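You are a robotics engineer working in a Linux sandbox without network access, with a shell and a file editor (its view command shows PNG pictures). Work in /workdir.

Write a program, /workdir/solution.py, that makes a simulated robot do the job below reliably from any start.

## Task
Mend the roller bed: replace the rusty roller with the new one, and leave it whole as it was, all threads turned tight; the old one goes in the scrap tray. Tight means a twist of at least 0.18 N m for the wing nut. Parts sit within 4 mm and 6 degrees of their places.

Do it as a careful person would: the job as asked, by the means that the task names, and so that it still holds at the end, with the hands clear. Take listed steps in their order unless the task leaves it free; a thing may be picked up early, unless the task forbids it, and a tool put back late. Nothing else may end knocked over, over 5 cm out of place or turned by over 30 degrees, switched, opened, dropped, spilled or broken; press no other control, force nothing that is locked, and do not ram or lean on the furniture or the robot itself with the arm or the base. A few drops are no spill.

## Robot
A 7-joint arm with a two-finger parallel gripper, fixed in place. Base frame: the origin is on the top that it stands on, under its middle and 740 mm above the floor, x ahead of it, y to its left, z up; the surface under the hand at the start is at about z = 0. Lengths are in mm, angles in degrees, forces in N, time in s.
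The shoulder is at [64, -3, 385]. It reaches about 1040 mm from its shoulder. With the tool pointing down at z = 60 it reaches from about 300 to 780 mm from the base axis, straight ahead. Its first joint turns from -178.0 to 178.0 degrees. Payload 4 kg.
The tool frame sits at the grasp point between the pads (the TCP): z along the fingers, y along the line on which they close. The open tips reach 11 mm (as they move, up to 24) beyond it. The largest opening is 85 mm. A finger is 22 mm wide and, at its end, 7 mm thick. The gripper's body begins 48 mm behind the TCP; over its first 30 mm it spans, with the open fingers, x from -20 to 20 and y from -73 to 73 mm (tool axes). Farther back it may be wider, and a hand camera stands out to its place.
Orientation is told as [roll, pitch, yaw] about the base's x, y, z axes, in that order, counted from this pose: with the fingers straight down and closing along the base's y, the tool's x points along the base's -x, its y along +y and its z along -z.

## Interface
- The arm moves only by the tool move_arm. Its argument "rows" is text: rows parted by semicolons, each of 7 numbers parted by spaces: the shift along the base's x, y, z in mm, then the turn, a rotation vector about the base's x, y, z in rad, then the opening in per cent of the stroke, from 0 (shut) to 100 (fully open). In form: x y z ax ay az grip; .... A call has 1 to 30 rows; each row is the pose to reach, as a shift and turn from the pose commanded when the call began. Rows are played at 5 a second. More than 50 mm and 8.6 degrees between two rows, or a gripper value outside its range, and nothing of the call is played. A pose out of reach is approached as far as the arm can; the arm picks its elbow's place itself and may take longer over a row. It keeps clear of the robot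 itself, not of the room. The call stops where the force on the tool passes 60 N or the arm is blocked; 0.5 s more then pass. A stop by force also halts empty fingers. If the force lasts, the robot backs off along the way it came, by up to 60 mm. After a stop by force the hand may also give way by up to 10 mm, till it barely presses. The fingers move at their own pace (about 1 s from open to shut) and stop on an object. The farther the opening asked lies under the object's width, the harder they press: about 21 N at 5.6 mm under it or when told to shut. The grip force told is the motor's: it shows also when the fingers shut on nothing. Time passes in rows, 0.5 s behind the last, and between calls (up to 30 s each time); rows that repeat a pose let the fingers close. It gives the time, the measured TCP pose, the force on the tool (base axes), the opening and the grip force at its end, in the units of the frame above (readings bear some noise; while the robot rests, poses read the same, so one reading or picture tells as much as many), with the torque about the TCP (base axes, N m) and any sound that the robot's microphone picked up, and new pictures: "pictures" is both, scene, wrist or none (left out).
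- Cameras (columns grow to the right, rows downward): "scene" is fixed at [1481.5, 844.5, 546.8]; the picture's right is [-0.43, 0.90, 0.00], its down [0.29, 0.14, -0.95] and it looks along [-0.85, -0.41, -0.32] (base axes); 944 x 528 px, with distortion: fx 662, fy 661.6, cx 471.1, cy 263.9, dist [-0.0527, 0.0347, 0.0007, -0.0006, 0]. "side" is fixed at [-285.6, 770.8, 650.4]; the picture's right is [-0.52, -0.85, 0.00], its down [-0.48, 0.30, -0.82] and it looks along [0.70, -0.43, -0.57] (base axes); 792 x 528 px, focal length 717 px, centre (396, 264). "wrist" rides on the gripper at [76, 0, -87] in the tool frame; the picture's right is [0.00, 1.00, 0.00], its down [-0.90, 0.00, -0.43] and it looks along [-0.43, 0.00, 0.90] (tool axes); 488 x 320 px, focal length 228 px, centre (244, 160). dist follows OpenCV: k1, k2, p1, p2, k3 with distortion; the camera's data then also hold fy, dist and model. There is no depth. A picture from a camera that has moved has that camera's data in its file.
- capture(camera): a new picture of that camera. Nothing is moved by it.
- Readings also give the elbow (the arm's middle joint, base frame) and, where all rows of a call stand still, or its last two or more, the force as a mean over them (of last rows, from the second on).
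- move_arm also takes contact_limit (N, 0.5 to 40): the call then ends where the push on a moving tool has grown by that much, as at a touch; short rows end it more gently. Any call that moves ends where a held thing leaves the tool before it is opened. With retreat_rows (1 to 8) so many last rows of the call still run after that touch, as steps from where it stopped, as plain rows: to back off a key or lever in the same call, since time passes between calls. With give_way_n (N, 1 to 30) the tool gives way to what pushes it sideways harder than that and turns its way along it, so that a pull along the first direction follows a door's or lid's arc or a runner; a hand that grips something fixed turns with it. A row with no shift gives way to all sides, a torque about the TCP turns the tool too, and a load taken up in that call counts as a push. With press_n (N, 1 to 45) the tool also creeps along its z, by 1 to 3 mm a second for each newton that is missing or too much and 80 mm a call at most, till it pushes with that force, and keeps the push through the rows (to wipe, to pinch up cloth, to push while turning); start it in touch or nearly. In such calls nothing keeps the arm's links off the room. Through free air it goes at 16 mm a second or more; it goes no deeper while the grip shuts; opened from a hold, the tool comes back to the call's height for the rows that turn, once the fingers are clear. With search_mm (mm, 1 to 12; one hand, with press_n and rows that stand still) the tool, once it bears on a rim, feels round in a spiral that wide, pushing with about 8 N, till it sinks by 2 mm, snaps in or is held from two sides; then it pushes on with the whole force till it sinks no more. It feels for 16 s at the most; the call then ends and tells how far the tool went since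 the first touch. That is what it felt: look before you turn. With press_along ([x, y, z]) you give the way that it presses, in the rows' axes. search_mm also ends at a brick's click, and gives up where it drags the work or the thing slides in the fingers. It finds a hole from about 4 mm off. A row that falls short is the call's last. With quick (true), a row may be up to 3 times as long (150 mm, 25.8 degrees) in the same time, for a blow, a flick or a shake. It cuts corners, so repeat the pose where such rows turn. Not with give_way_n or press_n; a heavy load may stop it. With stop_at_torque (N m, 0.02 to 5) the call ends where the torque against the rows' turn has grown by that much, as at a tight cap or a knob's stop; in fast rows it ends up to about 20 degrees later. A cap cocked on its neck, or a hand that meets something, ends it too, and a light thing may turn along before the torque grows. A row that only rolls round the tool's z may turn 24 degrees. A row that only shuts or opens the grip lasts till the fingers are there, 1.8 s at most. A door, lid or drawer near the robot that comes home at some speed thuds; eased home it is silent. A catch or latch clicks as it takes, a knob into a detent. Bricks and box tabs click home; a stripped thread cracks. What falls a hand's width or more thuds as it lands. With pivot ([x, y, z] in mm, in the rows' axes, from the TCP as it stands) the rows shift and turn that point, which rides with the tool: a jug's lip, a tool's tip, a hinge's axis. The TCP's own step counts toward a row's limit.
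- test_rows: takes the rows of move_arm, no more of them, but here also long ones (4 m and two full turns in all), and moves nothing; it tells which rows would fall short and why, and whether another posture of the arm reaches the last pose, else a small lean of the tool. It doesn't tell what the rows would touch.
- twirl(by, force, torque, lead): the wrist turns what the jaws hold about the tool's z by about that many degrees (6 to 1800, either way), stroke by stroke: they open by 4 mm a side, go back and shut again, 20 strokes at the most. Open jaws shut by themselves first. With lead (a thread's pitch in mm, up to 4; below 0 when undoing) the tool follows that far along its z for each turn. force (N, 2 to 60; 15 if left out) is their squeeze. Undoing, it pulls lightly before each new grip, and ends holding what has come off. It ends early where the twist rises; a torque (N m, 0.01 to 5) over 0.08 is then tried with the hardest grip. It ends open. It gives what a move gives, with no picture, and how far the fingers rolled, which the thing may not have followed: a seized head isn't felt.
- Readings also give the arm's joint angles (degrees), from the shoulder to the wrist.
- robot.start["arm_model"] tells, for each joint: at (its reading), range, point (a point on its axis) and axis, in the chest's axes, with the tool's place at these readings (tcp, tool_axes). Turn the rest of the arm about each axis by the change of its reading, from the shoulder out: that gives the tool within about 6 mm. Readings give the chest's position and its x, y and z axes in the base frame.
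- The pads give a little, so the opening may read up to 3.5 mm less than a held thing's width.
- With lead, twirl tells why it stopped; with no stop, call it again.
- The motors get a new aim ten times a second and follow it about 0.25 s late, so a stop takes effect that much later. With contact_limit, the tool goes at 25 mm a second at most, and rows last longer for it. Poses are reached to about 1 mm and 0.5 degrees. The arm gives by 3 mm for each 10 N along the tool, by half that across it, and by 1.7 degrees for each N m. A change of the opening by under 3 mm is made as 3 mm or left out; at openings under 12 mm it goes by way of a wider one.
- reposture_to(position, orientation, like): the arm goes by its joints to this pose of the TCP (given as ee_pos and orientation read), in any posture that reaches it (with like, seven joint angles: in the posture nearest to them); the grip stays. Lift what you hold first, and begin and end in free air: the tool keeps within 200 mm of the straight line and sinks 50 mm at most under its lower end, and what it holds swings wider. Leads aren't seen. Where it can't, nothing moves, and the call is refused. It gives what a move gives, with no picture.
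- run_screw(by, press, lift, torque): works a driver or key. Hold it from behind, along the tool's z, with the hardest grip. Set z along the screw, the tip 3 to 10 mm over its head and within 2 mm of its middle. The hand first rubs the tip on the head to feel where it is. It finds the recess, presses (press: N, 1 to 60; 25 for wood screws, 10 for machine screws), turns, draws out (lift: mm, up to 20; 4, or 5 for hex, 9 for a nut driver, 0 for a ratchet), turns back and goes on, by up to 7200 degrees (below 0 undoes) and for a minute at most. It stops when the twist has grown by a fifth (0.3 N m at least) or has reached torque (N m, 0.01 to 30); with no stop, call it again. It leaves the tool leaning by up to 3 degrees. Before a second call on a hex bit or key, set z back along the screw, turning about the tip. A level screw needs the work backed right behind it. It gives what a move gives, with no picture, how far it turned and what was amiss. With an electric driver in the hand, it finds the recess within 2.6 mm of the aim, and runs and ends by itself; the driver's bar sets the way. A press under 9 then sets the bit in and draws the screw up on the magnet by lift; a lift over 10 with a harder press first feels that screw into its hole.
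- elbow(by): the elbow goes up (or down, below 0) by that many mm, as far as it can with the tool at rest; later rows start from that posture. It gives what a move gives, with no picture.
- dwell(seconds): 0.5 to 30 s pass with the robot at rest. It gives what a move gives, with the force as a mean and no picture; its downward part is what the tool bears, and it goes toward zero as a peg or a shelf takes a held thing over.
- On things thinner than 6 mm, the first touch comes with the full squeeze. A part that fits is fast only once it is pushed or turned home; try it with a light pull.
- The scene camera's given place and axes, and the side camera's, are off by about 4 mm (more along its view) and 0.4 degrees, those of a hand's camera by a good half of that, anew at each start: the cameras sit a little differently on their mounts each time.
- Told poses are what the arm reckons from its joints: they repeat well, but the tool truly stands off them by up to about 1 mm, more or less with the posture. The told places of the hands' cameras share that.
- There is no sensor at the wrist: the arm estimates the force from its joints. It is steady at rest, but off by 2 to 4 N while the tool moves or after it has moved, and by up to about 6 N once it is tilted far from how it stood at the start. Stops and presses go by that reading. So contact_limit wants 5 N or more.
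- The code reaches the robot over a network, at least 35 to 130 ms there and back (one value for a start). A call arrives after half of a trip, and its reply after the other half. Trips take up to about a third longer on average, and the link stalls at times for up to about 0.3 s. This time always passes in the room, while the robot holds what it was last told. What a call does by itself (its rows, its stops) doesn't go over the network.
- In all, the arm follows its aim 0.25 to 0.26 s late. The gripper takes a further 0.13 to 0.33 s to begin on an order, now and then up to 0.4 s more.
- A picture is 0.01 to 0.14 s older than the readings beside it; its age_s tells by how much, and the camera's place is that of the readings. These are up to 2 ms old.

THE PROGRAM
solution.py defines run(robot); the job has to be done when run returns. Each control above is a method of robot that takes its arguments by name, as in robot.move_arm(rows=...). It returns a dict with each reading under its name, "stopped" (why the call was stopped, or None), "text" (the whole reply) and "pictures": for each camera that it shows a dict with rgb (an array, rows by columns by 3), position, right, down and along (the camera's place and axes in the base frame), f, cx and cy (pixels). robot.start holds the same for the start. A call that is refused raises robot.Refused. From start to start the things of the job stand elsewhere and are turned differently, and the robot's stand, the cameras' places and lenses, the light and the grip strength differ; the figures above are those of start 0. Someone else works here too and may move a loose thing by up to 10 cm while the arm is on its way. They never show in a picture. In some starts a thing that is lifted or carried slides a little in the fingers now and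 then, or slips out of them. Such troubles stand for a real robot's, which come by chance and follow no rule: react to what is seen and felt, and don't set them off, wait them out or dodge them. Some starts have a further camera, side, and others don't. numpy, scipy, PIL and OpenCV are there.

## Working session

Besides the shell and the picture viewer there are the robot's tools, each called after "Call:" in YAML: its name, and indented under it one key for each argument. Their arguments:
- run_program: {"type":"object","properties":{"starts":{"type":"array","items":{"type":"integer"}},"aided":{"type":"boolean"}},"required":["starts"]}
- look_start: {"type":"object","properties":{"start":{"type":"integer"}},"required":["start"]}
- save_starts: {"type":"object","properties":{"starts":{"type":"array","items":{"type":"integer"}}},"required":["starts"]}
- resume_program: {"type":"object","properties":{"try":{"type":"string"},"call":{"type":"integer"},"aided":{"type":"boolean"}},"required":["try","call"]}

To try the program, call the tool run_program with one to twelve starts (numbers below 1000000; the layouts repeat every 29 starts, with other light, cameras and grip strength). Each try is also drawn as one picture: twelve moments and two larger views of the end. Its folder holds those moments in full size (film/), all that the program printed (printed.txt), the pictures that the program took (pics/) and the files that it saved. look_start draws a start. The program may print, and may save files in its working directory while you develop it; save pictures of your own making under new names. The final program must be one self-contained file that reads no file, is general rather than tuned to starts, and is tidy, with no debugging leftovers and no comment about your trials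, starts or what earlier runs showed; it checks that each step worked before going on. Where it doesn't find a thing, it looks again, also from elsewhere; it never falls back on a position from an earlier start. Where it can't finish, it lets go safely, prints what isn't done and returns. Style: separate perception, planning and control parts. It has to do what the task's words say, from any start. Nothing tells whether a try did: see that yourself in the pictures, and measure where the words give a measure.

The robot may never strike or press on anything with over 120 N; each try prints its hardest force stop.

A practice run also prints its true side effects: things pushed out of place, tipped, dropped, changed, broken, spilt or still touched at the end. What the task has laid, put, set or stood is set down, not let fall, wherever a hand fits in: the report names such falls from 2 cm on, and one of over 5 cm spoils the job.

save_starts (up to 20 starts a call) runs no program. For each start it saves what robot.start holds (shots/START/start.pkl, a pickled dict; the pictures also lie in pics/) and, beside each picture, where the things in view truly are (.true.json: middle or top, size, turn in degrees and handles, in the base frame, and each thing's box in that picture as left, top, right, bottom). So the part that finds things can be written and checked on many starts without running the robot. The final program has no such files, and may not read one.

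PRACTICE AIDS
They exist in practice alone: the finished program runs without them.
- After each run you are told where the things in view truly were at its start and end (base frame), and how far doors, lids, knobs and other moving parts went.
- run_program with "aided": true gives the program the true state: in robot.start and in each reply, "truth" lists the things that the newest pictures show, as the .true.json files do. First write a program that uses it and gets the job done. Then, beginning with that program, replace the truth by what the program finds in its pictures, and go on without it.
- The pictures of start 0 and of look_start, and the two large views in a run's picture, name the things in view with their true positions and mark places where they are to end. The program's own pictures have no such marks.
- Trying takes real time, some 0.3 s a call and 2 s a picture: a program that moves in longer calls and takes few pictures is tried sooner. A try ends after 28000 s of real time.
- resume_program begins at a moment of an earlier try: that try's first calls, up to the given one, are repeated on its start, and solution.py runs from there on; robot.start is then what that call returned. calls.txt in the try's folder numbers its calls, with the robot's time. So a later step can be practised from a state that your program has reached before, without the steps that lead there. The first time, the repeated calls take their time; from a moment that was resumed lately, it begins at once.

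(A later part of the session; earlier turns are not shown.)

```bash
cd /workdir; cat src/45_nuts.py src/50_job.py
```

```text
# ======================================================================================
# Skills: the wing nuts
# ======================================================================================

def on_stud(nut):
    return nut.pose.distance(nut.seat) < THREAD_TOP - BRIDGE_TOP + 1


class NutTurner:
    """Turns a wing nut on its stud in half turns of the wrist, gripping the hub along the wings."""

    SWING, OPENING = 90.0, 50.0
    THREAD_ANGLE = 360 * (THREAD_TOP - BRIDGE_TOP) / PITCH
    AIMED_TWIST, LEAST_TWIST = 0.6, 0.35

    def __init__(self, worker, nut):
        self.worker, self.arm, self.nut = worker, worker.arm, nut

    def tool_at(self, angle, foot):
        """The tool at a wrist angle, on the nut with its foot at this height."""
        stud = self.nut.seat.p
        return hand_down((stud[0], stud[1], max(foot, stud[2]) + NUT.grip[2]), bearing(stud) + angle)

    def grip(self):
        if not 13 < self.arm.set_opening(0) < NUT_SIZE[0] + 3:
            raise Lost(self.nut)

    def reach(self):
        """Come down on the nut on its stud and grip it."""
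        arm, worker, foot = self.arm, self.worker, self.nut.pose.p[2]
        arm.set_opening(self.OPENING)
        worker.travel(self.tool_at(0, foot).raised(HOVER))
        wings = find_wings(arm.look(), self.nut.pose)
        tool = self.tool_at(wrap(wings - bearing(self.nut.seat.p) + 10, 180) - 10, foot)
        worker.travel(tool.raised(HOVER))
        arm.feel(tool, worker.PUSH)
        if arm.pose.distance(tool) > 3.5:
            raise Blocked("the fingers do not get down to the wing nut")
        self.grip()

    def felt_on_stud(self):
        """Whether a nut that was lost over its stud has fallen onto it."""
        nut, last = self.nut, self.nut.pose
        if np.linalg.norm((last.p - nut.seat.p)[:2]) > 25:
            return False
        try:
            nut.pose, nut.lost = nut.seat.at_height(THREAD_TOP), False
            self.reach()
        except Setback:
            nut.pose, nut.lost = last, True
        self.worker.back_off()
        return not nut.lost

    def regrip(self, angle, foot):
        """Let go, turn the wrist back to an angle and take the nut again."""
        self.worker.held = None
        self.arm.set_opening(self.OPENING)
        if self.arm.aim.tilt < 179:
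            self.arm.move(self.tool_at(wrist_angle(self.arm.aim), foot))
        if self.arm.roll(angle - wrist_angle(self.arm.aim)):
            self.arm.settle()
        self.arm.move(self.tool_at(angle, foot))
        self.grip()

    def rises(self):
        """Whether the nut follows a light pull; if it does not, the hand goes back down."""
        arm, aim, before = self.arm, self.arm.aim, self.arm.pose.p[2]
        for pull in (3, 5.5, 8):
            arm.move(aim.raised(pull))
            if arm.pose.p[2] - before > 1.5:
                return True
            if arm.lift < -4:
                break
        arm.move(aim)
        return False

    def undo(self):
        """Turn the nut off its thread and lift it off the stud."""
        arm, foot = self.arm, self.nut.pose.p[2]
        self.reach()
        for stroke in range(int(2 * self.THREAD_ANGLE / 180)):
            angle = self.SWING - wrist_angle(arm.aim)
            if not arm.roll(angle, PITCH * angle / 360, step=20 if stroke else 10, stop_at_torque=2.0):
                if abs(arm.twist) > 1:
                    raise Trouble("the wing nut is seized")
                raise Setback("the wing nut slips in the fingers")
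            foot = min(foot + PITCH * angle / 360, THREAD_TOP)
            self.nut.pose = self.nut.seat.at_height(foot)
            if foot > THREAD_TOP - 2.3 and self.rises() and self.lift_off():
                return
            self.regrip(-self.SWING, foot)
        raise Trouble("the wing nut does not come off")

    def lift_off(self):
        worker, aim = self.worker, self.arm.aim
        worker.take_hold(self.nut, usual_hold(NUT))
        if worker.feel(aim.at_height(STUD_TOP + 12 + NUT.grip[2]), worker.PUSH):
            return True
        self.arm.move(aim.raised(-3))
        return False

    def bring(self):
        """Take the nut, from the bench or where it lies loose on its stud, and hold it over the thread."""
        worker = self.worker
        if on_stud(self.nut):
            self.reach()
            worker.take_hold(self.nut, usual_hold(NUT))
            return
        worker.take(self.nut, lambda hold: 0.0)
        heading = (self.tool_at(self.SWING, THREAD_TOP) @ worker.hold).yaw
        if not worker.hover_over(Pose.flat(*self.nut.seat.p[:2], heading, THREAD_TOP), STUD_TOP + 12 - THREAD_TOP):
            raise Setback("the wing nut cannot be put on as it is held")

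    def swing_to(self, angle, sink=0.0):
        """Turn the hand about the stud."""
        start, shares = self.arm.aim, np.linspace(0, 1, 25)[1:]
        by = angle - wrist_angle(start)
        if abs(by) > 20:
            poses = [start.swung(self.nut.seat.p, turn("z", by * t)).raised(-sink * t) for t in shares]
            self.arm.follow(poses, stop_at_torque=0.6)
        self.worker.check_hold()

    def put_on(self):
        """Feel the nut down onto its thread and turn it till the thread has caught."""
        arm, worker = self.arm, self.worker
        self.bring()
        for _ in range(3):
            self.swing_to(self.SWING)
            tool = arm.aim.raised(THREAD_TOP - worker.held_pose.p[2])
            worker.feel(tool.raised(-3), worker.TOUCH)
            if arm.pose.p[2] > tool.p[2] + 2:
                worker.feel(arm.aim.raised(-4), worker.TOUCH)
            if arm.pose.p[2] > tool.p[2] + 3.5:
                arm.seek_hole(worker.TOUCH, 6)
            self.swing_to(-self.SWING, sink=PITCH)
            if not self.rises():
                worker.held, self.nut.pose = None, self.nut.seat.at_height(THREAD_TOP)
                return
        raise Setback("the wing nut does not catch the thread")

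    def tighten(self):
        """Turn a nut that has caught down the thread till it is tight."""
        arm, turned = self.arm, 90.0
        while turned < 2 * self.THREAD_ANGLE:
            self.regrip(self.SWING, THREAD_TOP - PITCH * turned / 360)
            step = 20 if turned < 0.8 * self.THREAD_ANGLE else 8
            arm.roll(-2 * self.SWING, -PITCH / 2, step, stop_at_torque=0.45)
            while arm.twist < self.AIMED_TWIST and wrist_angle(arm.aim) > 3 - self.SWING:
                arm.roll(-6 if arm.twist < 0.25 else -3)
            turned += self.SWING - wrist_angle(arm.aim)
            if arm.twist >= self.AIMED_TWIST:
                held_against = arm.twist
                arm.set_opening(self.OPENING)
                if held_against - arm.twist > self.LEAST_TWIST:
                    arm.move(arm.aim.raised(HOVER))
                    if turned < 0.7 * self.THREAD_ANGLE:
                        raise Trouble("the wing nut jams before it is down")
                    self.nut.pose = self.nut.seat
                    return
        raise Trouble("the wing nut does not get tight")


# ======================================================================================
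# The job
# ======================================================================================

class Job:
    """Takes stock and does the steps in their order."""

    def __init__(self, robot):
        self.arm, self.world = Arm(robot), World()
        self.worker = Worker(self.arm, self.world)
        self.nuts, self.guides = [], []
        self.bridge = self.rusty = self.new = self.tray = None

    # ---- taking stock ----

    def overview(self, point, angle):
        """A view from high over a point, or None if the arm cannot get there."""
        arm = self.arm
        outward = unit((point - SHOULDER) * (1, 1, 0))
        radius = np.clip(np.linalg.norm((point - SHOULDER)[:2]), 330, 630)
        tool = hand_down(SHOULDER + radius * outward, bearing(point) + angle).at_height(HIGH_UP)
        if not arm.rise_to(HIGH_UP):
            return None
        if not arm.follow(arc(arm.aim, tool, 45)):
            try:
                arm.reposture(tool)
            except Blocked:
                return None
        arm.settle()
        return arm.look()

    def first_sight_of_bed(self):
        arm = self.arm
        views = [View(picture) for picture in arm.robot.start["pictures"].values()]
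        for _ in range(2):
            places = [pose.p for pose in spot_bed(views)[:3]]
            places += [SHOULDER + turn("z", swing) @ (arm.aim.p - SHOULDER) for swing in (0, -25, 25)]
            for place in places:
                view = self.overview(place, 0)
                bed = view and find_bed(view)
                if bed:
                    return bed
            views = arm.fixed_views()
        raise Trouble("the roller bed is nowhere to be seen")

    def find_around_bed(self, views, kind, needed):
        """A thing that stands around the bed; if it is needed and not in the views, look from other places."""
        bed, known = self.world.bed, self.world.boxes()

        def seek(some, centre, radius, least=SURE):
            return search([view.behind(known) for view in some], kind, centre, radius, least)

        pose = seek(views, bed.p, 560 if kind is TRAY else 460)
        if needed:
            for x, (y, angle) in itertools.product((330, -330), ((120, 90), (-80, -90))):
                view = None if pose else self.overview(bed((x, y, 0)), angle)
                if view:
                    views.append(view)
                    pose = seek(views[::-1], bed((x, y, 0)), 330)
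            pose = pose or seek(views, bed.p, 560, FAINT)
            if pose is None:
                raise Trouble(f"the {kind.name} is nowhere to be seen")
        return pose and Thing(kind, pose)

    def survey(self):
        """Find the bed and all around it, and plan where the parts that come off will wait."""
        arm, world = self.arm, self.world
        arm.set_opening(Arm.STROKE)
        arm.rise_to(HIGH_UP)
        arm.unwind()
        bed = self.first_sight_of_bed()
        views = [view for view in (self.overview(bed.p, angle) for angle in (-95, 0, 95)) if view]
        bed, arm.mount = calibrate(views, bed)
        self.take_stock(views, bed)
        for nut, angle in zip(self.nuts, (70, -70)):
            self.worker.travel(hand_down(nut.pose.p + (0, 0, 60), bearing(nut.pose.p) + angle))
            views.append(arm.look())
        bed, arm.mount = calibrate(views, bed)
        self.take_stock(views, bed)
        self.look_over_tray(views)
        world.bench = Bench(views, bed)
        plan_waiting(world, self.guides + [self.bridge], self.nuts)

    def look_over_tray(self, views):
        """From the side the tray shows only its far rims, and those may be hidden; from above it shows both ends."""
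        tray, known = self.tray, self.world.boxes(self.tray)
        above = self.worker.look_from(tray.pose.p, 290, tray.pose.yaw + 90, tray)
        if above:
            tray.pose = search([above] + [view.behind(known) for view in views], TRAY, tray.pose.p, 150) or tray.pose

    def take_stock(self, views, bed):
        def part(kind, x, y, yaw, z):
            seat = bed @ Pose.flat(x, y, yaw, z)
            return Thing(kind, seat, seat)

        world, slot = self.world, find_rusty_slot(views, bed)
        self.nuts = [part(NUT, 0, y, 0, BRIDGE_TOP) for y in (-RAIL_Y, RAIL_Y)]
        self.guides = [part(GUIDE, 0, y, 0, RAIL_TOP) for y in (-RAIL_Y, RAIL_Y)]
        self.bridge, self.rusty = part(BRIDGE, 0, 0, 90, GUIDE_TOP), part(RUSTY_ROLLER, slot, 0, 90, SLOT_Z)
        world.bed, world.things = bed, self.nuts + self.guides + [self.bridge, self.rusty]
        world.fixed = STAND_BOXES + moved(FRAME_BOXES, bed)
        world.fixed += [box for x in SLOTS_X if x != slot for box in part(NEW_ROLLER, x, 0, 90, SLOT_Z).boxes]
        found = {}
        for kind in (LEAFLET, TRAY, NEW_ROLLER, REST):
            found[kind] = self.find_around_bed(views, kind, needed=kind in (TRAY, NEW_ROLLER))
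            world.things += [found[kind]] if found[kind] else []
        self.tray, self.new = found[TRAY], found[NEW_ROLLER]
        self.new.seat = self.rusty.seat
        if found[LEAFLET]:      # the guide beside it goes first, which leaves the bed's open side to the hand
            self.guides.sort(key=lambda guide: guide.seat.distance(found[LEAFLET].pose))
        if not found[REST] and self.new.pose.p[2] > ROLLER_RADIUS + 4:
            world.things.append(Thing(REST, self.new.pose.at_height(0)))

    # ---- the steps ----

    def persist(self, thing, step):
        """Do a step till it has worked. After a setback, first find the thing again and stand it up."""
        worker, setback = self.worker, None
        for _ in range(14):
            try:
                if worker.held:
                    worker.park()
                worker.mend_posture()
                if thing.lost and not (thing.kind is NUT and NutTurner(worker, thing).felt_on_stud()):
                    worker.locate(thing)
                    worker.locate_displaced(thing)
                if not thing.kind.upright:
                    step(thing)
                    return
                if not worker.stand_up(thing) and step == self.remove:
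                    return      # it can wait on its side till it is needed, when there is more room
            except Setback as latest:
                setback = latest
                worker.back_off()
        raise Trouble(setback or f"the {thing.kind.name} does not stand up")

    def setting_cost(self, thing, goal):
        return lambda hold: plan_setting(self.world, thing, hold, goal)[0] if goal else 0.0

    def remove(self, thing):
        if thing.parking and thing.pose.near(thing.parking, 20, 45 if thing.kind is NUT else 5):
            return
        if thing.kind is NUT and on_stud(thing):
            NutTurner(self.worker, thing).undo()
        else:
            self.worker.take(thing, self.setting_cost(thing, thing.parking))
        self.worker.park()

    def in_tray(self, pose):
        ends = self.tray.pose.local(pose(grid((-ROLLER_BODY / 2, ROLLER_BODY / 2), [0], [0])))
        return bool(np.all(np.abs(ends) < np.multiply(TRAY_SIZE, (0.5, 0.5, 0.9))))

    def scrap(self, roller):
        if not self.in_tray(roller.pose):
            self.worker.take(roller, lambda hold: plan_scrapping(self.world, roller, hold, self.tray)[0])
            self.lay_in_tray(roller)
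            roller.pose = self.worker.see_again(roller)
            if not self.in_tray(roller.pose):
                raise Lost(roller)

    def lay_in_tray(self, roller):
        arm, worker, tray = self.arm, self.worker, self.tray
        for _ in range(4):
            _, pose = plan_scrapping(self.world, roller, worker.hold, tray)
            if pose is None:
                break
            worker.travel((pose @ worker.hold.inverse()).raised(HOVER))
            seen = worker.confirm(tray, tray.pose, 30, 20)
            if seen and seen.near(tray.pose, 4, 2):
                worker.inspect()
                tool = pose @ worker.hold.inverse()
                worker.feel(tool, worker.TOUCH)
                if arm.pose.p[2] > tool.p[2] + 2:
                    worker.feel(tool, worker.TOUCH)
                worker.inspect()
                if worker.held_pose.near(level(roller.kind, pose), 7, 5):
                    worker.let_go(spare=8)
                    roller.pose = level(roller.kind, pose).at_height(TRAY_FLOOR + ROLLER_RADIUS)
                    return
                worker.feel(tool.raised(HOVER), worker.PULL)
            if seen:
                tray.pose = seen
            else:
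                worker.locate(tray)
        raise Setback("the rusty roller could not be laid in the tray")

    def fit(self, thing):
        worker = self.worker
        if not thing.seated:
            worker.take(thing, self.setting_cost(thing, thing.seat))
            worker.insert()
            if not worker.in_seat(thing, worker.see_again(thing)):
                raise Lost(thing)
        thing.pose, thing.parking = thing.seat, None

    def fasten(self, nut):
        turner = NutTurner(self.worker, nut)
        turner.put_on()
        turner.tighten()
        nut.parking = None

    def steps(self):
        """What is to be done, in order: (in words, thing, step)."""
        return ([("take off a wing nut", nut, self.remove) for nut in self.nuts]
                + [("take off the bridge", self.bridge, self.remove)]
                + [("take off a side guide", guide, self.remove) for guide in self.guides]
                + [("lay the rusty roller in the scrap tray", self.rusty, self.scrap),
                   ("fit the new roller", self.new, self.fit)]
                + [("put back a side guide", guide, self.fit) for guide in self.guides]
                + [("put back the bridge", self.bridge, self.fit)]
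                + [("turn a wing nut on and tight", nut, self.fasten) for nut in self.nuts])

    def withdraw(self):
        """Set down what is held, open the fingers and take the hand up and clear."""
        arm, worker = self.arm, self.worker
        try:
            if worker.held:
                worker.park()
        except Trouble:
            arm.feel(arm.aim.at_height(NUT.grip[2]), worker.TOUCH)
        worker.held = None
        worker.back_off()
        arm.rise_to(260)

    def run(self):
        to_do = [("find the things and mend the bed",)]
        try:
            self.survey()
            to_do = self.steps()
            while to_do:
                self.persist(*to_do[0][1:])
                to_do.pop(0)
        except Trouble as trouble:
            print(f"Stopped: {trouble}. Not done: " + "; ".join(step[0] for step in to_do) + ".")
        else:
            print("The roller bed is mended.")
        self.withdraw()


def run(robot):
    Job(robot).run()
```

```bash
cd /workdir; sed -n 124,200p runs/062_start220/log.txt | cut -c1-220; cat t59.py
```

```text
    > let_go  #285
    = None
  > see_again new roller #287
    = q0.97 [-0.4  0.  -0.6][  -0.   -1. -180.] ERR [-0.1 -0.5 -0.7] yaw 0.3 tilt 8
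> fit side guide #288
  > take side guide #288
    still_there #294 False q0.18 [106.8 709.    0. ][  0.    0.  172.8] ERR [-86.2  -7.   -0. ] yaw -0.2 tilt 0
    ! Lost('the side guide is not where it should be')
  ! Lost('the side guide is not where it should be')
> back_off  #294
> locate side guide #295
  =  [193.3 716.4  -0.3][  0.    0.  172.9] ERR [ 0.3  0.4 -0.3] yaw -0.1 tilt 0
> fit side guide #304
  > take side guide #304
    > get_free side guide #304
      still_there #308 True q1.00 [193.4 716.7  -0.3][  0.    0.  172.9] ERR [ 0.4  0.7 -0.3] yaw -0.1 tilt 0
      still_there #311 True q1.00 [192.8 716.5  -0.4][  0.    0.  172.9] ERR [-0.2  0.5 -0.4] yaw -0.1 tilt 0
      #316 t602 [171.  708.8  34.9] F [-0.8, -1.6, 0.8] Tz 0.02 w 24.0 stopped in row 2: the force on the tool changed by as much as was asked; the commanded pose now lies on the ro 
      #317 t604 [171.  708.8  34.8] F [-0.9, -1.2, 1.9] Tz -0.05 w 24.0 stopped in row 1: the force on the tool changed by as much as was asked; the commanded pose now lies on the ro 
      #318 t605 [171.  709.1  34.8] F [-1.5, -0.8, 1.7] Tz -0.09 w 24.0 stopped in row 1: the force on the tool changed by as much as was asked; the commanded pose now lies on the ro 
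      ! Lost('the side guide is not where it should be')
    ! Lost('the side guide is not where it should be')
  ! Lost('the side guide is not where it should be')
> back_off  #318
> locate side guide #320
  =  [171.6 714.3  -0.4][  0.    0.  173.2] ERR [ 0.6  1.3 -0.4] yaw 0.2 tilt 0
> fit side guide #329
  > take side guide #329
    > get_free side guide #329
      still_there #333 True q1.00 [171.2 714.6  -0.5][  0.    0.  173.2] ERR [ 0.2  1.6 -0.5] yaw 0.2 tilt 0
      still_there #336 True q1.00 [171.2 714.5  -0.5][  0.    0.  173.2] ERR [ 0.2  1.5 -0.5] yaw 0.2 tilt 0
      #341 t647 [154.3 711.3  34.5] F [0.8, 0.5, 0.1] Tz 0.16 w 24.0 stopped in row 2: the force on the tool changed by as much as was asked; the commanded pose now lies on the ro 
      #342 t648 [154.4 710.8  34.5] F [1.3, 0.4, 0.0] Tz 0.11 w 24.0 stopped in row 1: the force on the tool changed by as much as was asked; the commanded pose now lies on the ro 
      #343 t649 [154.5 710.9  34.5] F [-0.7, -0.5, 0.0] Tz 0.02 w 24.0 stopped in row 1: the force on the tool changed by as much as was asked; the commanded pose now lies on the ro 
      ! Lost('the side guide is not where it should be')
    ! Lost('the side guide is not where it should be')
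  ! Lost('the side guide is not where it should be')
> back_off  #343
> locate side guide #345
  =  [172.3 714.3  -0.2][  0.    0.  173.7] ERR [ 0.3  0.3 -0.2] yaw 0.7 tilt 0
> fit side guide #354
  > take side guide #354
    > get_free side guide #354
      still_there #358 True q0.85 [172.  714.8  -0.3][  0.    0.  173.8] ERR [-0.   0.8 -0.3] yaw 0.8 tilt 0
      still_there #361 True q0.79 [171.7 715.   -0.3][  0.    0.  173.8] ERR [-0.3  1.  -0.3] yaw 0.8 tilt 0
      #366 t692 [122.5 714.5  35.3] F [-1.5, 1.2, -0.2] Tz 0.11 w 24.0 stopped in row 2: the force on the tool changed by as much as was asked; the commanded pose now lies on the ro 
      #367 t693 [122.3 714.1  35.3] F [-1.5, 0.6, -0.7] Tz 0.02 w 24.0 stopped in row 1: the force on the tool changed by as much as was asked; the commanded pose now lies on the ro 
      #368 t694 [121.4 714.1  35. ] F [-0.6, -0.1, -0.5] Tz 0.03 w 24.0 stopped in row 1: the force on the tool changed by as much as was asked; the commanded pose now lies on the ro 
      ! Lost('the side guide is not where it should be')
    ! Lost('the side guide is not where it should be')
  ! Lost('the side guide is not where it should be')
> back_off  #368
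> locate side guide #370
  =  [171.3 713.9  -0.4][  0.    0.  174.5] ERR [ 0.3  0.9 -0.4] yaw 0.5 tilt 0
> fit side guide #379
  > take side guide #379
    > get_free side guide #379
      still_there #383 True q1.00 [171.  713.8  -0.5][  0.    0.  174.5] ERR [ 0.   0.8 -0.5] yaw 0.5 tilt 0
      still_there #386 True q1.00 [171.  713.9  -0.7][  0.    0.  174.6] ERR [ 0.   0.9 -0.7] yaw 0.6 tilt 0
      ! Lost('the side guide is not where it should be')
    ! Lost('the side guide is not where it should be')
  ! Lost('the side guide is not where it should be')
> back_off  #391
> locate side guide #393
  =  [147.5 714.3  -0.3][  0.    0.  174.6] ERR [ 0.5  0.3 -0.3] yaw 0.6 tilt 0
> fit side guide #402
  > take side guide #402
    still_there #406 True q1.00 [146.8 714.6  -0.1][  0.    0.  174.5] ERR [-0.2  0.6 -0.1] yaw 0.5 tilt 0
    still_there #409 True q1.00 [146.5 714.7  -0.3][  0.    0.  174.5] ERR [-0.5  0.7 -0.3] yaw 0.5 tilt 0
    inspect #411 True q1.00 [ 0.   0.6 29.8][-0.2  0.5 -0. ] ERR [-0.5  1.3 -0.1] yaw 0.6 tilt 0
    > lift  #411
      inspect #413 True q0.97 [-0.5  0.7 29.9][-0.2  0.4 -0. ] ERR [-0.1  0.5  0.2] yaw 0.6 tilt 0
  > insert  #413
    inspect #416 True q0.93 [-1.2  0.1 30.4][-0.2  0.2  0.1] ERR [ 0.5  0.4 -0.2] yaw 0.4 tilt 0
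    inspect #419 True q0.84 [-0.8  0.1 30.5][-0.2  0.4  0. ] ERR [ 0.6  0.9 -0.5] yaw 0.4 tilt 0
    > let_go  #419
    = None
from lib import *
import sys
L=looks(sys.argv[1]); ns=[n for n in sorted(L) if int(sys.argv[2])<=n<=int(sys.argv[3])]
ims=[]
for n in ns:
    im=cv2.imread(L[n]['file']); cv2.putText(im,str(n),(5,20),0,.7,(0,255,255),2); ims.append(im)
while len(ims)%3: ims.append(np.zeros_like(ims[0]))
cv2.imwrite('v/a0.png',np.vstack([np.hstack(ims[i:i+3]) for i in range(0,len(ims),3)])); print(ns)
```

```bash
cd /workdir; grep -E "^#(30[89]|31[0-9]|33[3-9]|34[0-3]|35[89]|36[0-8]|38[3-9]|39[01]) " runs/062_start220/all.txt | sed -E 's/ aim \[[^]]*\]\[[^]]*\]//; s/ T \[[^]]*\]//' | cut -c1-150; python3 t59.py 062_start220 294 311
```

```text
#308 t589.9 [192.4 707.4  75.8][168.1   0.  172.9] F [-0.8, -1.2, 1.3] w 49.2 [ 70.  70. -25.  54.  30.  49.  78.] 
#309 t590.8 [192.1 710.   66. ][168.1   0.  172.9] F [-0.3, -1.1, -0.1] w 49.2 [ 70.  72. -25.  53.  30.  49.  79.] 
#310 t592.7 [193.3 717.1  31.5][168.1   0.  172.9] F [0.0, 0.0, 0.4] w 49.2 [ 70.  76. -25.  49.  31.  48.  79.] 
#311 t593.5 [193.5 717.1  32. ][168.1   0.  172.9] F [0.0, 0.0, 0.4] w 49.2 [ 70.  76. -25.  49.  31.  48.  79.] 
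#312 t595.4 [193.5 717.1  33.2][168.2   0.  172.9] F [-0.5, -2.0, 2.8] w 26.4 [ 70.  76. -25.  49.  31.  48.  79.] 
#313 t597.8 [194.  716.4  76.5][168.1   0.  172.9] F [0.2, -0.7, -1.0] w 24.0 [ 70.  72. -26.  50.  30.  51.  80.] 
#314 t598.6 [193.2 717.1  76.6][168.1   0.  172.9] F [-0.1, -1.0, -1.5] w 24.0 [ 70.  72. -26.  50.  30.  51.  80.] 
#315 t599.6 [170.7 708.4  77.6][168.1   0.  172.8] F [-0.7, -1.0, -1.4] w 24.0 [ 71.  70. -25.  55.  30.  49.  76.] 
#316 t602.4 [171.  708.8  34.9][167.9   0.1 172.9] F [-0.8, -1.6, 0.8] w 24.0 [ 72.  74. -24.  54.  31.  45.  76.] stopped in row 2: the force on the 
#317 t603.5 [171.  708.8  34.8][168.    0.1 172.9] F [-0.9, -1.2, 1.9] w 24.0 [ 72.  74. -24.  54.  31.  45.  76.] stopped in row 1: the force on the 
#318 t604.7 [171.  709.1  34.8][167.9   0.1 172.8] F [-1.5, -0.8, 1.7] w 24.0 [ 72.  74. -24.  54.  31.  45.  76.] stopped in row 1: the force on the 
#319 t606.0 [170.9 709.1  34.7][167.9   0.  172.9] F [-1.2, -0.4, 0.6] w 35.7 [ 72.  74. -24.  54.  31.  45.  76.] 
#333 t634.5 [154.7 707.1  75.8][167.9   0.1 173.3] F [-1.2, 0.5, 0.4] w 49.2 [ 73.  69. -23.  56.  29.  47.  76.] 
#334 t635.3 [153.9 708.9  65.7][167.8   0.1 173.3] F [0.3, 0.7, 0.6] w 49.2 [ 73.  70. -23.  56.  29.  47.  76.] 
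#335 t637.3 [154.8 716.5  31.1][167.9   0.1 173.3] F [-1.4, -0.3, 1.0] w 49.2 [ 74.  74. -22.  52.  30.  46.  76.] 
#336 t638.1 [154.8 716.3  31.1][167.9   0.1 173.3] F [-1.4, -0.2, 1.1] w 49.2 [ 74.  74. -22.  52.  30.  46.  76.] 
#337 t639.7 [154.7 716.8  32.5][167.9   0.1 173.3] F [-1.2, -0.4, 3.3] w 26.4 [ 74.  74. -23.  52.  29.  46.  76.] 
#338 t642.1 [155.  715.8  76.3][167.9   0.  173.3] F [-0.7, 0.0, -1.5] w 24.0 [ 74.  70. -24.  53.  29.  49.  76.] 
#339 t642.9 [154.9 716.   76.5][167.9   0.  173.3] F [-0.7, 0.0, -1.6] w 24.0 [ 74.  70. -24.  53.  29.  49.  76.] 
#340 t643.9 [154.7 710.1  77.5][167.9   0.  173.3] F [-0.2, -0.4, -1.9] w 24.0 [ 73.  69. -23.  55.  29.  48.  76.] 
#341 t646.9 [154.3 711.3  34.5][167.6   0.1 173.4] F [0.8, 0.5, 0.1] w 24.0 [ 74.  73. -22.  55.  30.  44.  75.] stopped in row 2: the force on the to
#342 t648.1 [154.4 710.8  34.5][167.7   0.2 173.3] F [1.3, 0.4, 0.0] w 24.0 [ 74.  73. -22.  55.  30.  44.  75.] stopped in row 1: the force on the to
#343 t649.2 [154.5 710.9  34.5][167.7   0.2 173.4] F [-0.7, -0.5, 0.0] w 24.0 [ 74.  73. -22.  55.  30.  44.  75.] stopped in row 1: the force on the 
#358 t679.2 [122.7 710.2  75.5][168.1  -0.1 173.6] F [-0.2, -1.2, 0.4] w 49.2 [ 76.  69. -22.  56.  28.  48.  74.] 
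#359 t680.1 [122.7 713.   66. ][168.1  -0.1 173.6] F [-0.1, -0.2, 1.1] w 49.2 [ 77.  70. -22.  55.  28.  47.  74.] 
#360 t682.0 [124.1 719.7  31.7][168.2  -0.1 173.6] F [-0.1, -1.0, 0.4] w 49.2 [ 77.  74. -22.  52.  28.  46.  74.] 
#361 t682.8 [123.9 719.9  31.8][168.1  -0.1 173.6] F [-0.2, -1.0, 0.6] w 49.2 [ 77.  74. -22.  52.  28.  46.  74.] 
#362 t684.9 [123.9 720.4  33. ][168.1  -0.1 173.6] F [-0.4, -0.9, 3.3] w 26.4 [ 77.  74. -22.  52.  28.  46.  74.] 
#363 t687.3 [123.3 720.1  76.7][168.1  -0.2 173.6] F [-2.0, -0.3, -2.2] w 24.0 [ 77.  70. -22.  52.  28.  50.  75.] 
#364 t688.1 [123.4 719.7  76.3][167.9   0.  173.6] F [-2.2, -0.4, -2.2] w 24.0 [ 77.  70. -22.  53.  28.  49.  74.] 
#365 t689.1 [122.5 713.7  77.2][167.9   0.  173.6] F [-1.5, 0.3, -2.6] w 24.0 [ 76.  69. -22.  55.  28.  48.  74.] 
#366 t691.8 [122.5 714.5  35.3][167.9   0.2 173.6] F [-1.5, 1.2, -0.2] w 24.0 [ 77.  73. -21.  54.  29.  45.  73.] stopped in row 2: the force on the 
#367 t692.9 [122.3 714.1  35.3][167.9   0.2 173.6] F [-1.5, 0.6, -0.7] w 24.0 [ 77.  73. -21.  54.  29.  45.  73.] stopped in row 1: the force on the 
#368 t694.1 [121.4 714.1  35. ][167.9   0.2 173.7] F [-0.6, -0.1, -0.5] w 24.0 [ 77.  73. -21.  54.  29.  45.  73.] stopped in row 1: the force on the
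#383 t724.3 [219.1 699.9  82.9][168.1   0.  174.5] F [-1.9, -0.5, 0.2] w 34.8 [ 68.  69. -23.  54.  26.  49.  85.] 
#384 t725.3 [219.5 701.7  73.4][168.1   0.  174.5] F [-1.8, 0.0, -0.2] w 34.8 [ 68.  70. -23.  54.  26.  48.  85.] 
#385 t727.3 [219.3 708.8  38.6][168.1   0.  174.5] F [-0.6, 0.3, -0.2] w 34.8 [ 69.  74. -22.  50.  27.  47.  85.] 
#386 t728.0 [219.6 708.9  39. ][168.1   0.  174.5] F [-0.6, 0.4, -0.2] w 34.8 [ 69.  74. -22.  50.  27.  47.  85.] 
#387 t729.5 [219.5 709.2  39.3][168.1   0.  174.6] F [-0.7, 0.2, 0.4] w 26.1 [ 69.  74. -22.  50.  27.  47.  85.] 
#388 t731.9 [219.5 709.3  83.9][168.1   0.1 174.5] F [0.0, -0.6, -1.9] w 26.1 [ 68.  70. -23.  51.  26.  51.  85.] 
#389 t732.7 [219.4 709.3  83.9][168.1   0.1 174.5] F [0.0, -0.5, -1.9] w 26.1 [ 68.  70. -23.  51.  26.  51.  85.] 
#390 t733.5 [196.7 703.7  84.4][168.    0.3 174.4] F [-0.4, -0.6, -0.5] w 26.1 [ 70.  69. -22.  55.  26.  49.  82.] 
#391 t736.0 [196.  705.5  39.4][167.9  -0.3 174.4] F [-0.6, 0.2, 4.8] w 25.5 [ 70.  73. -22.  54.  27.  45.  82.] 
[294, 299, 302, 304, 308, 311]
```

View /workdir/v/a0.png

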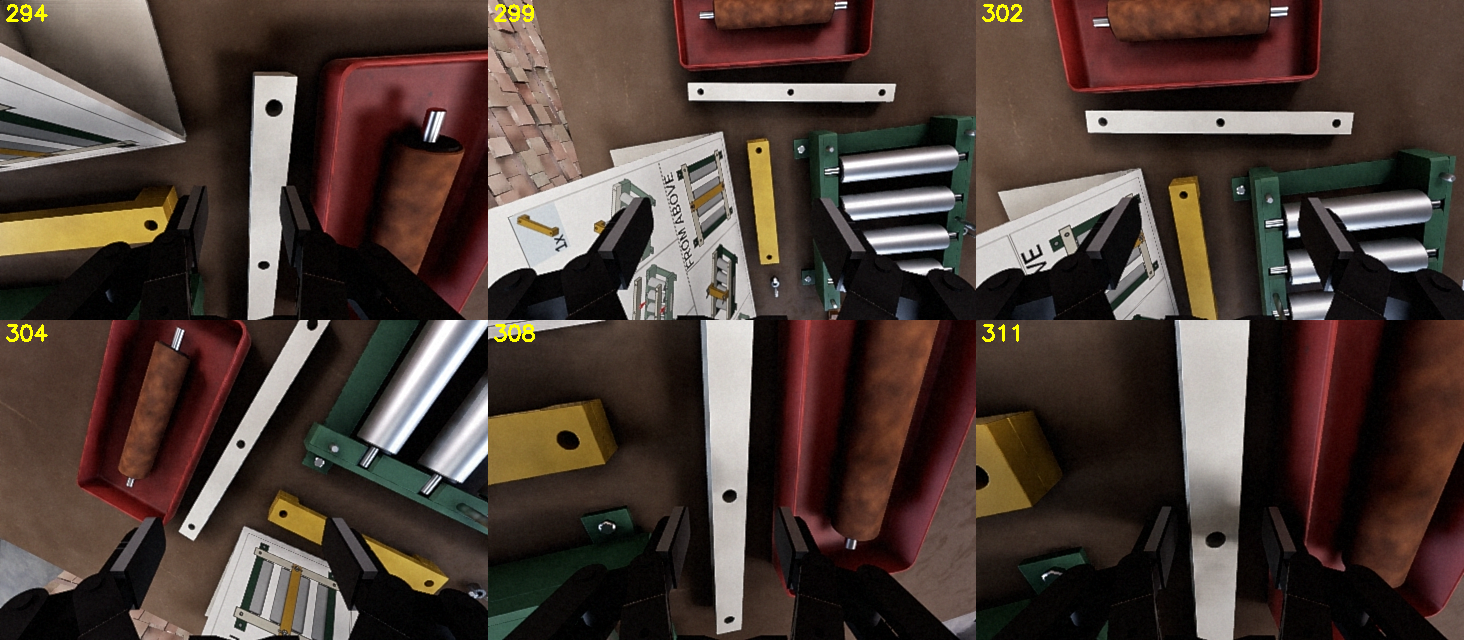

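```bash
cd /workdir; n=$(grep -n "back_off  #309" runs/062_start221/log.txt | cut -d: -f1); sed -n "$((n-22)),$((n+42))p" runs/062_start221/log.txt | cut -c1-170
```

```text
    still_there #279 True q0.89 [ 737.4 -297.8   26.8][-6.   0.5 44.9] ERR [ 0.4  0.2 -0.2] yaw -0.1 tilt 8
    still_there #282 True q0.85 [ 738.1 -297.    27. ][-6.   0.1 45. ] ERR [1.1 1.  0. ] yaw 0.0 tilt 8
    inspect #284 True q0.87 [-4.8  0.1  9.7][  -1.     0.  -179.9] ERR [0.9 1.4 0. ] yaw 0.0 tilt 8
    > lift  #284
      inspect #286 True q0.97 [-3.8  0.2 10. ][  -0.9    0.  -179.9] ERR [ 0.1  0.4 -0.1] yaw 0.0 tilt 8
  > insert  #286
    inspect #291 True q0.94 [-3.8  0.2  9.8][  -1.1    0.  -179.9] ERR [-0.3  0.1  0.6] yaw -0.0 tilt 1
    inspect #294 True q0.99 [-3.4  0.3  9.8][  -1.2    0.  -180. ] ERR [ 0.  -0.4  0.2] yaw 0.0 tilt 1
    > let_go  #294
    = None
  > see_again new roller #296
    = q1.00 [-0.8  0.9 -0.2][-0.   0.8 -0. ] ERR [-0.2  0.2 -0.2] yaw 0.0 tilt 15
> fit side guide #297
  > take side guide #297
    still_there #302 True q1.00 [ 668.2 -447.5    0.2][   0.     0.  -149.8] ERR [1.2 0.5 0.2] yaw 0.2 tilt 0
    still_there #305 True q1.00 [ 667.9 -447.5    0.2][   0.     0.  -149.8] ERR [0.9 0.5 0.2] yaw 0.2 tilt 0
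    inspect #307 True q1.00 [12.6  0.2 37.1][ 31.5   0.  177.1] ERR [0.9 0.7 0.4] yaw 0.2 tilt 0
    > lift  #307
      inspect #309 True q0.99 [12.8  0.3 36.9][ 31.7   0.  177. ] ERR [0.5 0.5 0.1] yaw 0.1 tilt 0
  > insert  #309
    ! Setback('the side guide cannot be fitted as it is held')
  ! Setback('the side guide cannot be fitted as it is held')
> back_off  #309
> park  #310
  inspect #313 True q0.99 [12.4  0.1 36.8][ 31.9   0.  177. ] ERR [0.1 0.3 0.3] yaw 0.2 tilt 1
  inspect #316 True q1.00 [12.6  0.2 37. ][ 32.    0.  177.1] ERR [1.1 0.2 0.4] yaw 0.2 tilt 0
  > let_go  #316
> fit side guide #318
  > take side guide #318
    still_there #322 True q1.00 [ 667.9 -447.5    0.2][   0.     0.  -149.8] ERR [0.9 0.5 0.2] yaw 0.2 tilt 0
    still_there #325 True q1.00 [ 667.9 -447.7    0.2][   0.     0.  -149.8] ERR [0.9 0.3 0.2] yaw 0.2 tilt 0
    inspect #327 True q1.00 [12.9  0.  36.1][ 31.3  -0.3 177.2] ERR [1.  0.1 0.4] yaw 0.2 tilt 0
    > lift  #327
      inspect #329 True q0.99 [12.9  0.2 36. ][ 31.5  -0.3 177.2] ERR [0.5 0.6 0.5] yaw 0.2 tilt 0
  > insert  #329
    ! Setback('the side guide cannot be fitted as it is held')
  ! Setback('the side guide cannot be fitted as it is held')
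> back_off  #329
> park  #330
  inspect #333 True q0.99 [13.   0.4 36.3][ 31.6  -0.3 177.2] ERR [0.3 0.4 0.3] yaw 0.2 tilt 0
  inspect #336 True q1.00 [12.6  0.1 36.5][ 31.3  -0.3 177.2] ERR [0.6 0.1 0.2] yaw -0.2 tilt 0
  > let_go  #336
> fit side guide #338
  > take side guide #338
    still_there #342 True q1.00 [ 667.6 -447.8    0.2][   0.     0.  -150.2] ERR [0.6 0.2 0.2] yaw -0.2 tilt 0
    still_there #345 True q1.00 [ 667.4 -447.7    0.2][   0.     0.  -150.2] ERR [0.4 0.3 0.2] yaw -0.2 tilt 0
    inspect #347 True q1.00 [-10.9  -0.   31. ][ -31.2    0.2 -177.2] ERR [0.7 0.2 0.4] yaw -0.3 tilt 0
    > lift  #347
      inspect #349 True q1.00 [-10.8  -0.1  31.2][ -31.     0.2 -177.3] ERR [ 0.4  0.2 -0.1] yaw -0.3 tilt 0
  > insert  #349
    inspect #354 True q0.94 [-11.8  -0.5  31.6][ -30.3    0.2 -177.3] ERR [-0.1 -0.1 -0.9] yaw 0.1 tilt 0
    inspect #357 True q0.88 [-11.7  -0.2  33.2][ -28.1    0.1 -177.7] ERR [ 0.2 -0.1 -2. ] yaw 0.2 tilt 0
    > let_go  #357
    = None
  > see_again side guide #359
    = q0.84 [-1.7 -0.6  0.6][0.  0.4 0. ] ERR [ 0.7 -0.2  0.6] yaw 0.1 tilt 0
> fit side guide #360
  > take side guide #360
    still_there #366 True q1.00 [443.7  32.7   0. ][   0.     0.  -142.5] ERR [0.7 0.7 0. ] yaw 0.5 tilt 0
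    still_there #369 True q1.00 [443.7  32.8  -0.2][   0.     0.  -142.6] ERR [ 0.7  0.8 -0.2] yaw 0.4 tilt 0
    inspect #371 True q1.00 [-0.4  0.1 30.4][  0.6  -0.  179.9] ERR [-0.   0.5 -0.1] yaw 0.4 tilt 0
    > lift  #371
      inspect #373 True q1.00 [-0.2  0.2 29.8][  0.4  -0.  179.9] ERR [0.7 0.3 0. ] yaw 0.4 tilt 0
  > insert  #373
    inspect #376 True q0.96 [-0.6 -0.2 30.3][  0.2   0.  179.9] ERR [ 0.5 -0.1 -0.6] yaw 0.2 tilt 0
```

```bash
cd /workdir; grep -E "^#(30[2-9]|34[2-9]|35[0-9]) " runs/062_start221/all.txt | sed -E 's/ aim \[[^]]*\]\[[^]]*\]//; s/ T \[[^]]*\]//' | cut -c1-130; grep -n "inspect" dev.py | head; grep -n "side guide" runs/062_start221/log.txt | head -8 | cut -c1-200; grep -n "^GUIDE\b\|^BRIDGE\b" -A2 src/*.py
```

```text
#302 t536.7 [ 633.4 -467.8   72.4][180.  -20.   30.3] F [1.1, -1.2, -1.8] w 42.0 [-52.  80. -21.  30.   1.  67.  79.] 
#303 t537.5 [ 636.5 -466.1   63.5][179.9 -20.   30.3] F [2.9, -2.3, -0.1] w 42.0 [-51.  81. -21.  29.   1.  66.  79.] 
#304 t539.4 [ 646.6 -459.2   30.3][180.  -20.   30.3] F [1.5, -2.4, -1.5] w 42.0 [-50.  85. -20.  26.   1.  65.  79.] 
#305 t540.2 [ 646.6 -459.5   30.8][180.  -20.   30.3] F [1.5, -2.5, -1.3] w 42.0 [-50.  85. -20.  26.   1.  65.  79.] 
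#306 t542.0 [ 646.6 -459.5   30.9][180.  -20.   30.3] F [1.5, -2.8, -1.1] w 24.0 [-50.  85. -20.  26.   1.  65.  79.] 
#307 t542.8 [ 646.6 -459.5   30.9][180.  -20.   30.3] F [1.6, -2.8, -1.2] w 24.0 [-50.  85. -20.  26.   1.  65.  79.] 
#308 t544.8 [ 646.9 -459.7   65.6][180.  -19.9  30.3] F [1.9, -2.1, -3.8] w 24.0 [-50.  82. -20.  27.   1.  67.  78.] 
#309 t545.5 [ 647.  -459.7   65.4][180.  -19.9  30.3] F [2.0, -2.1, -3.8] w 24.0 [-50.  82. -20.  27.   1.  67.  78.] 
#342 t586.5 [ 654.3 -455.7   75.1][180.  -19.9  29.7] F [2.1, -0.7, 0.8] w 42.4 [-49.  81. -19.  27.  -0.  68.  77.] 
#343 t587.4 [ 657.8 -453.9   65.8][179.9 -19.9  29.7] F [2.5, -2.5, 1.0] w 42.4 [-49.  82. -19.  26.  -0.  68.  77.] 
#344 t589.3 [ 667.3 -447.6   32.7][180.  -19.9  29.7] F [2.9, -1.6, 0.6] w 42.4 [-47.  86. -19.  22.  -0.  67.  77.] 
#345 t590.1 [ 667.3 -447.8   33.2][180.  -19.9  29.7] F [2.9, -1.7, 0.7] w 42.4 [-47.  86. -19.  22.  -0.  67.  77.] 
#346 t591.5 [ 667.4 -447.9   33.3][179.9 -19.9  29.7] F [2.9, -1.5, 0.8] w 24.0 [-47.  86. -19.  22.  -0.  67.  77.] 
#347 t592.2 [ 667.4 -447.9   33.3][179.9 -19.9  29.7] F [3.0, -1.5, 0.9] w 24.0 [-47.  86. -19.  22.  -0.  67.  77.] 
#348 t594.2 [ 667.8 -448.2   68.4][180.  -19.9  29.7] F [2.0, -2.9, -1.3] w 24.0 [-47.  83. -19.  24.  -0.  69.  76.] 
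#349 t595.0 [ 668.  -448.1   67.9][180.  -19.9  29.7] F [1.8, -2.9, -1.2] w 24.0 [-47.  83. -19.  24.  -0.  69.  76.] 
#350 t597.4 [ 667.8 -448.8  189.6][180.  -19.9  29.7] F [0.7, -3.0, -1.6] w 24.0 [-47.  75. -19.  18.  -1.  81.  73.] 
#351 t601.2 [ 519.7 -187.   188.3][180.  -20.1 -45. ] F [0.1, -1.7, -3.8] w 24.0 [  0.  34.  24. 114. -13.  17. -15.] 
#352 t602.9 [ 519.9 -187.   188.7][180.  -20.1 -45. ] F [1.5, -1.3, -4.5] w 24.0 [ -8.  32.  11. 114.  12.  16. -39.] 
#353 t604.4 [ 519.8 -186.6  179. ][180.  -20.1 -45. ] F [2.6, -1.0, -4.2] w 24.0 [ -8.  34.  12. 114.  12.  15. -39.] 
#354 t605.2 [ 519.9 -186.7  178.9][180.  -20.1 -45. ] F [2.6, -1.0, -4.2] w 24.0 [ -8.  34.  12. 114.  12.  15. -39.] 
#355 t606.3 [ 521.2 -186.6  167.1][179.7 -19.7 -44.9] F [2.3, -1.4, -4.1] w 24.0 [ -8.  35.  12. 114.  11.  14. -39.] 
#356 t610.1 [ 521.2 -187.3   87.1][179.9 -19.8 -44.9] F [-0.6, -0.9, 3.3] w 24.0 [ -7.  46.  13. 116.  10.   1. -40.] 
#357 t610.9 [ 521.2 -187.3   87.1][179.9 -19.8 -44.9] F [-0.4, -1.1, 3.5] w 24.0 [ -7.  46.  13. 116.  10.   1. -40.] 
#358 t613.7 [ 521.4 -187.3   87. ][179.9 -19.9 -45. ] F [1.0, -1.1, -1.1] w 33.6 [ -7.  47.  14. 116.  10.   1. -40.] 
#359 t614.6 [ 510.1 -176.4  126.9][179.6 -19.5 -44.9] F [1.3, -2.9, -2.9] w 33.6 [ -6.  40.  14. 118.  10.   6. -40.] 
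65:_after(Worker, 'inspect', lambda s, r: '%s q%.2f %s %s' % (r, _S['q'], _h(s.hold), _true(s.held.kind, s.arm.pose @ s.hold)))
5:    side guide [654.3 -52.   54. ][  0.    0.  135.1] -> [443.2  32.7   0. ][   0.     0.  -142.4]
6:    side guide [ 520.1 -186.5   54. ][  0.    0.  135.1] -> [ 667.2 -447.3    0. ][   0.     0.  -149.9]
80:> remove side guide #210
81:  > take side guide #210
91:> remove side guide #232
92:  > take side guide #232
130:> fit side guide #297
131:  > take side guide #297
src/05_shapes.py:276:GUIDE = Kind("side guide", [Box.standing(*GUIDE_SIZE)], guide_outline, 7, 24, (0, 0, 30), (0, 25, -25, 50))
src/05_shapes.py:277:BRIDGE = Kind("bridge", [Box.standing(*BRIDGE_SIZE)], bridge_outline, 9, 32, (16, 0, 32), (0, 20, -32, -52))
src/05_shapes.py-278-NEW_ROLLER, RUSTY_ROLLER = (
src/05_shapes.py-279-    Kind(name, ROLLER_BOXES, functools.partial(roller_outline, tone), 11, 38, (4, 0, 10), (0, 12, 24, 36, 48), True)
```

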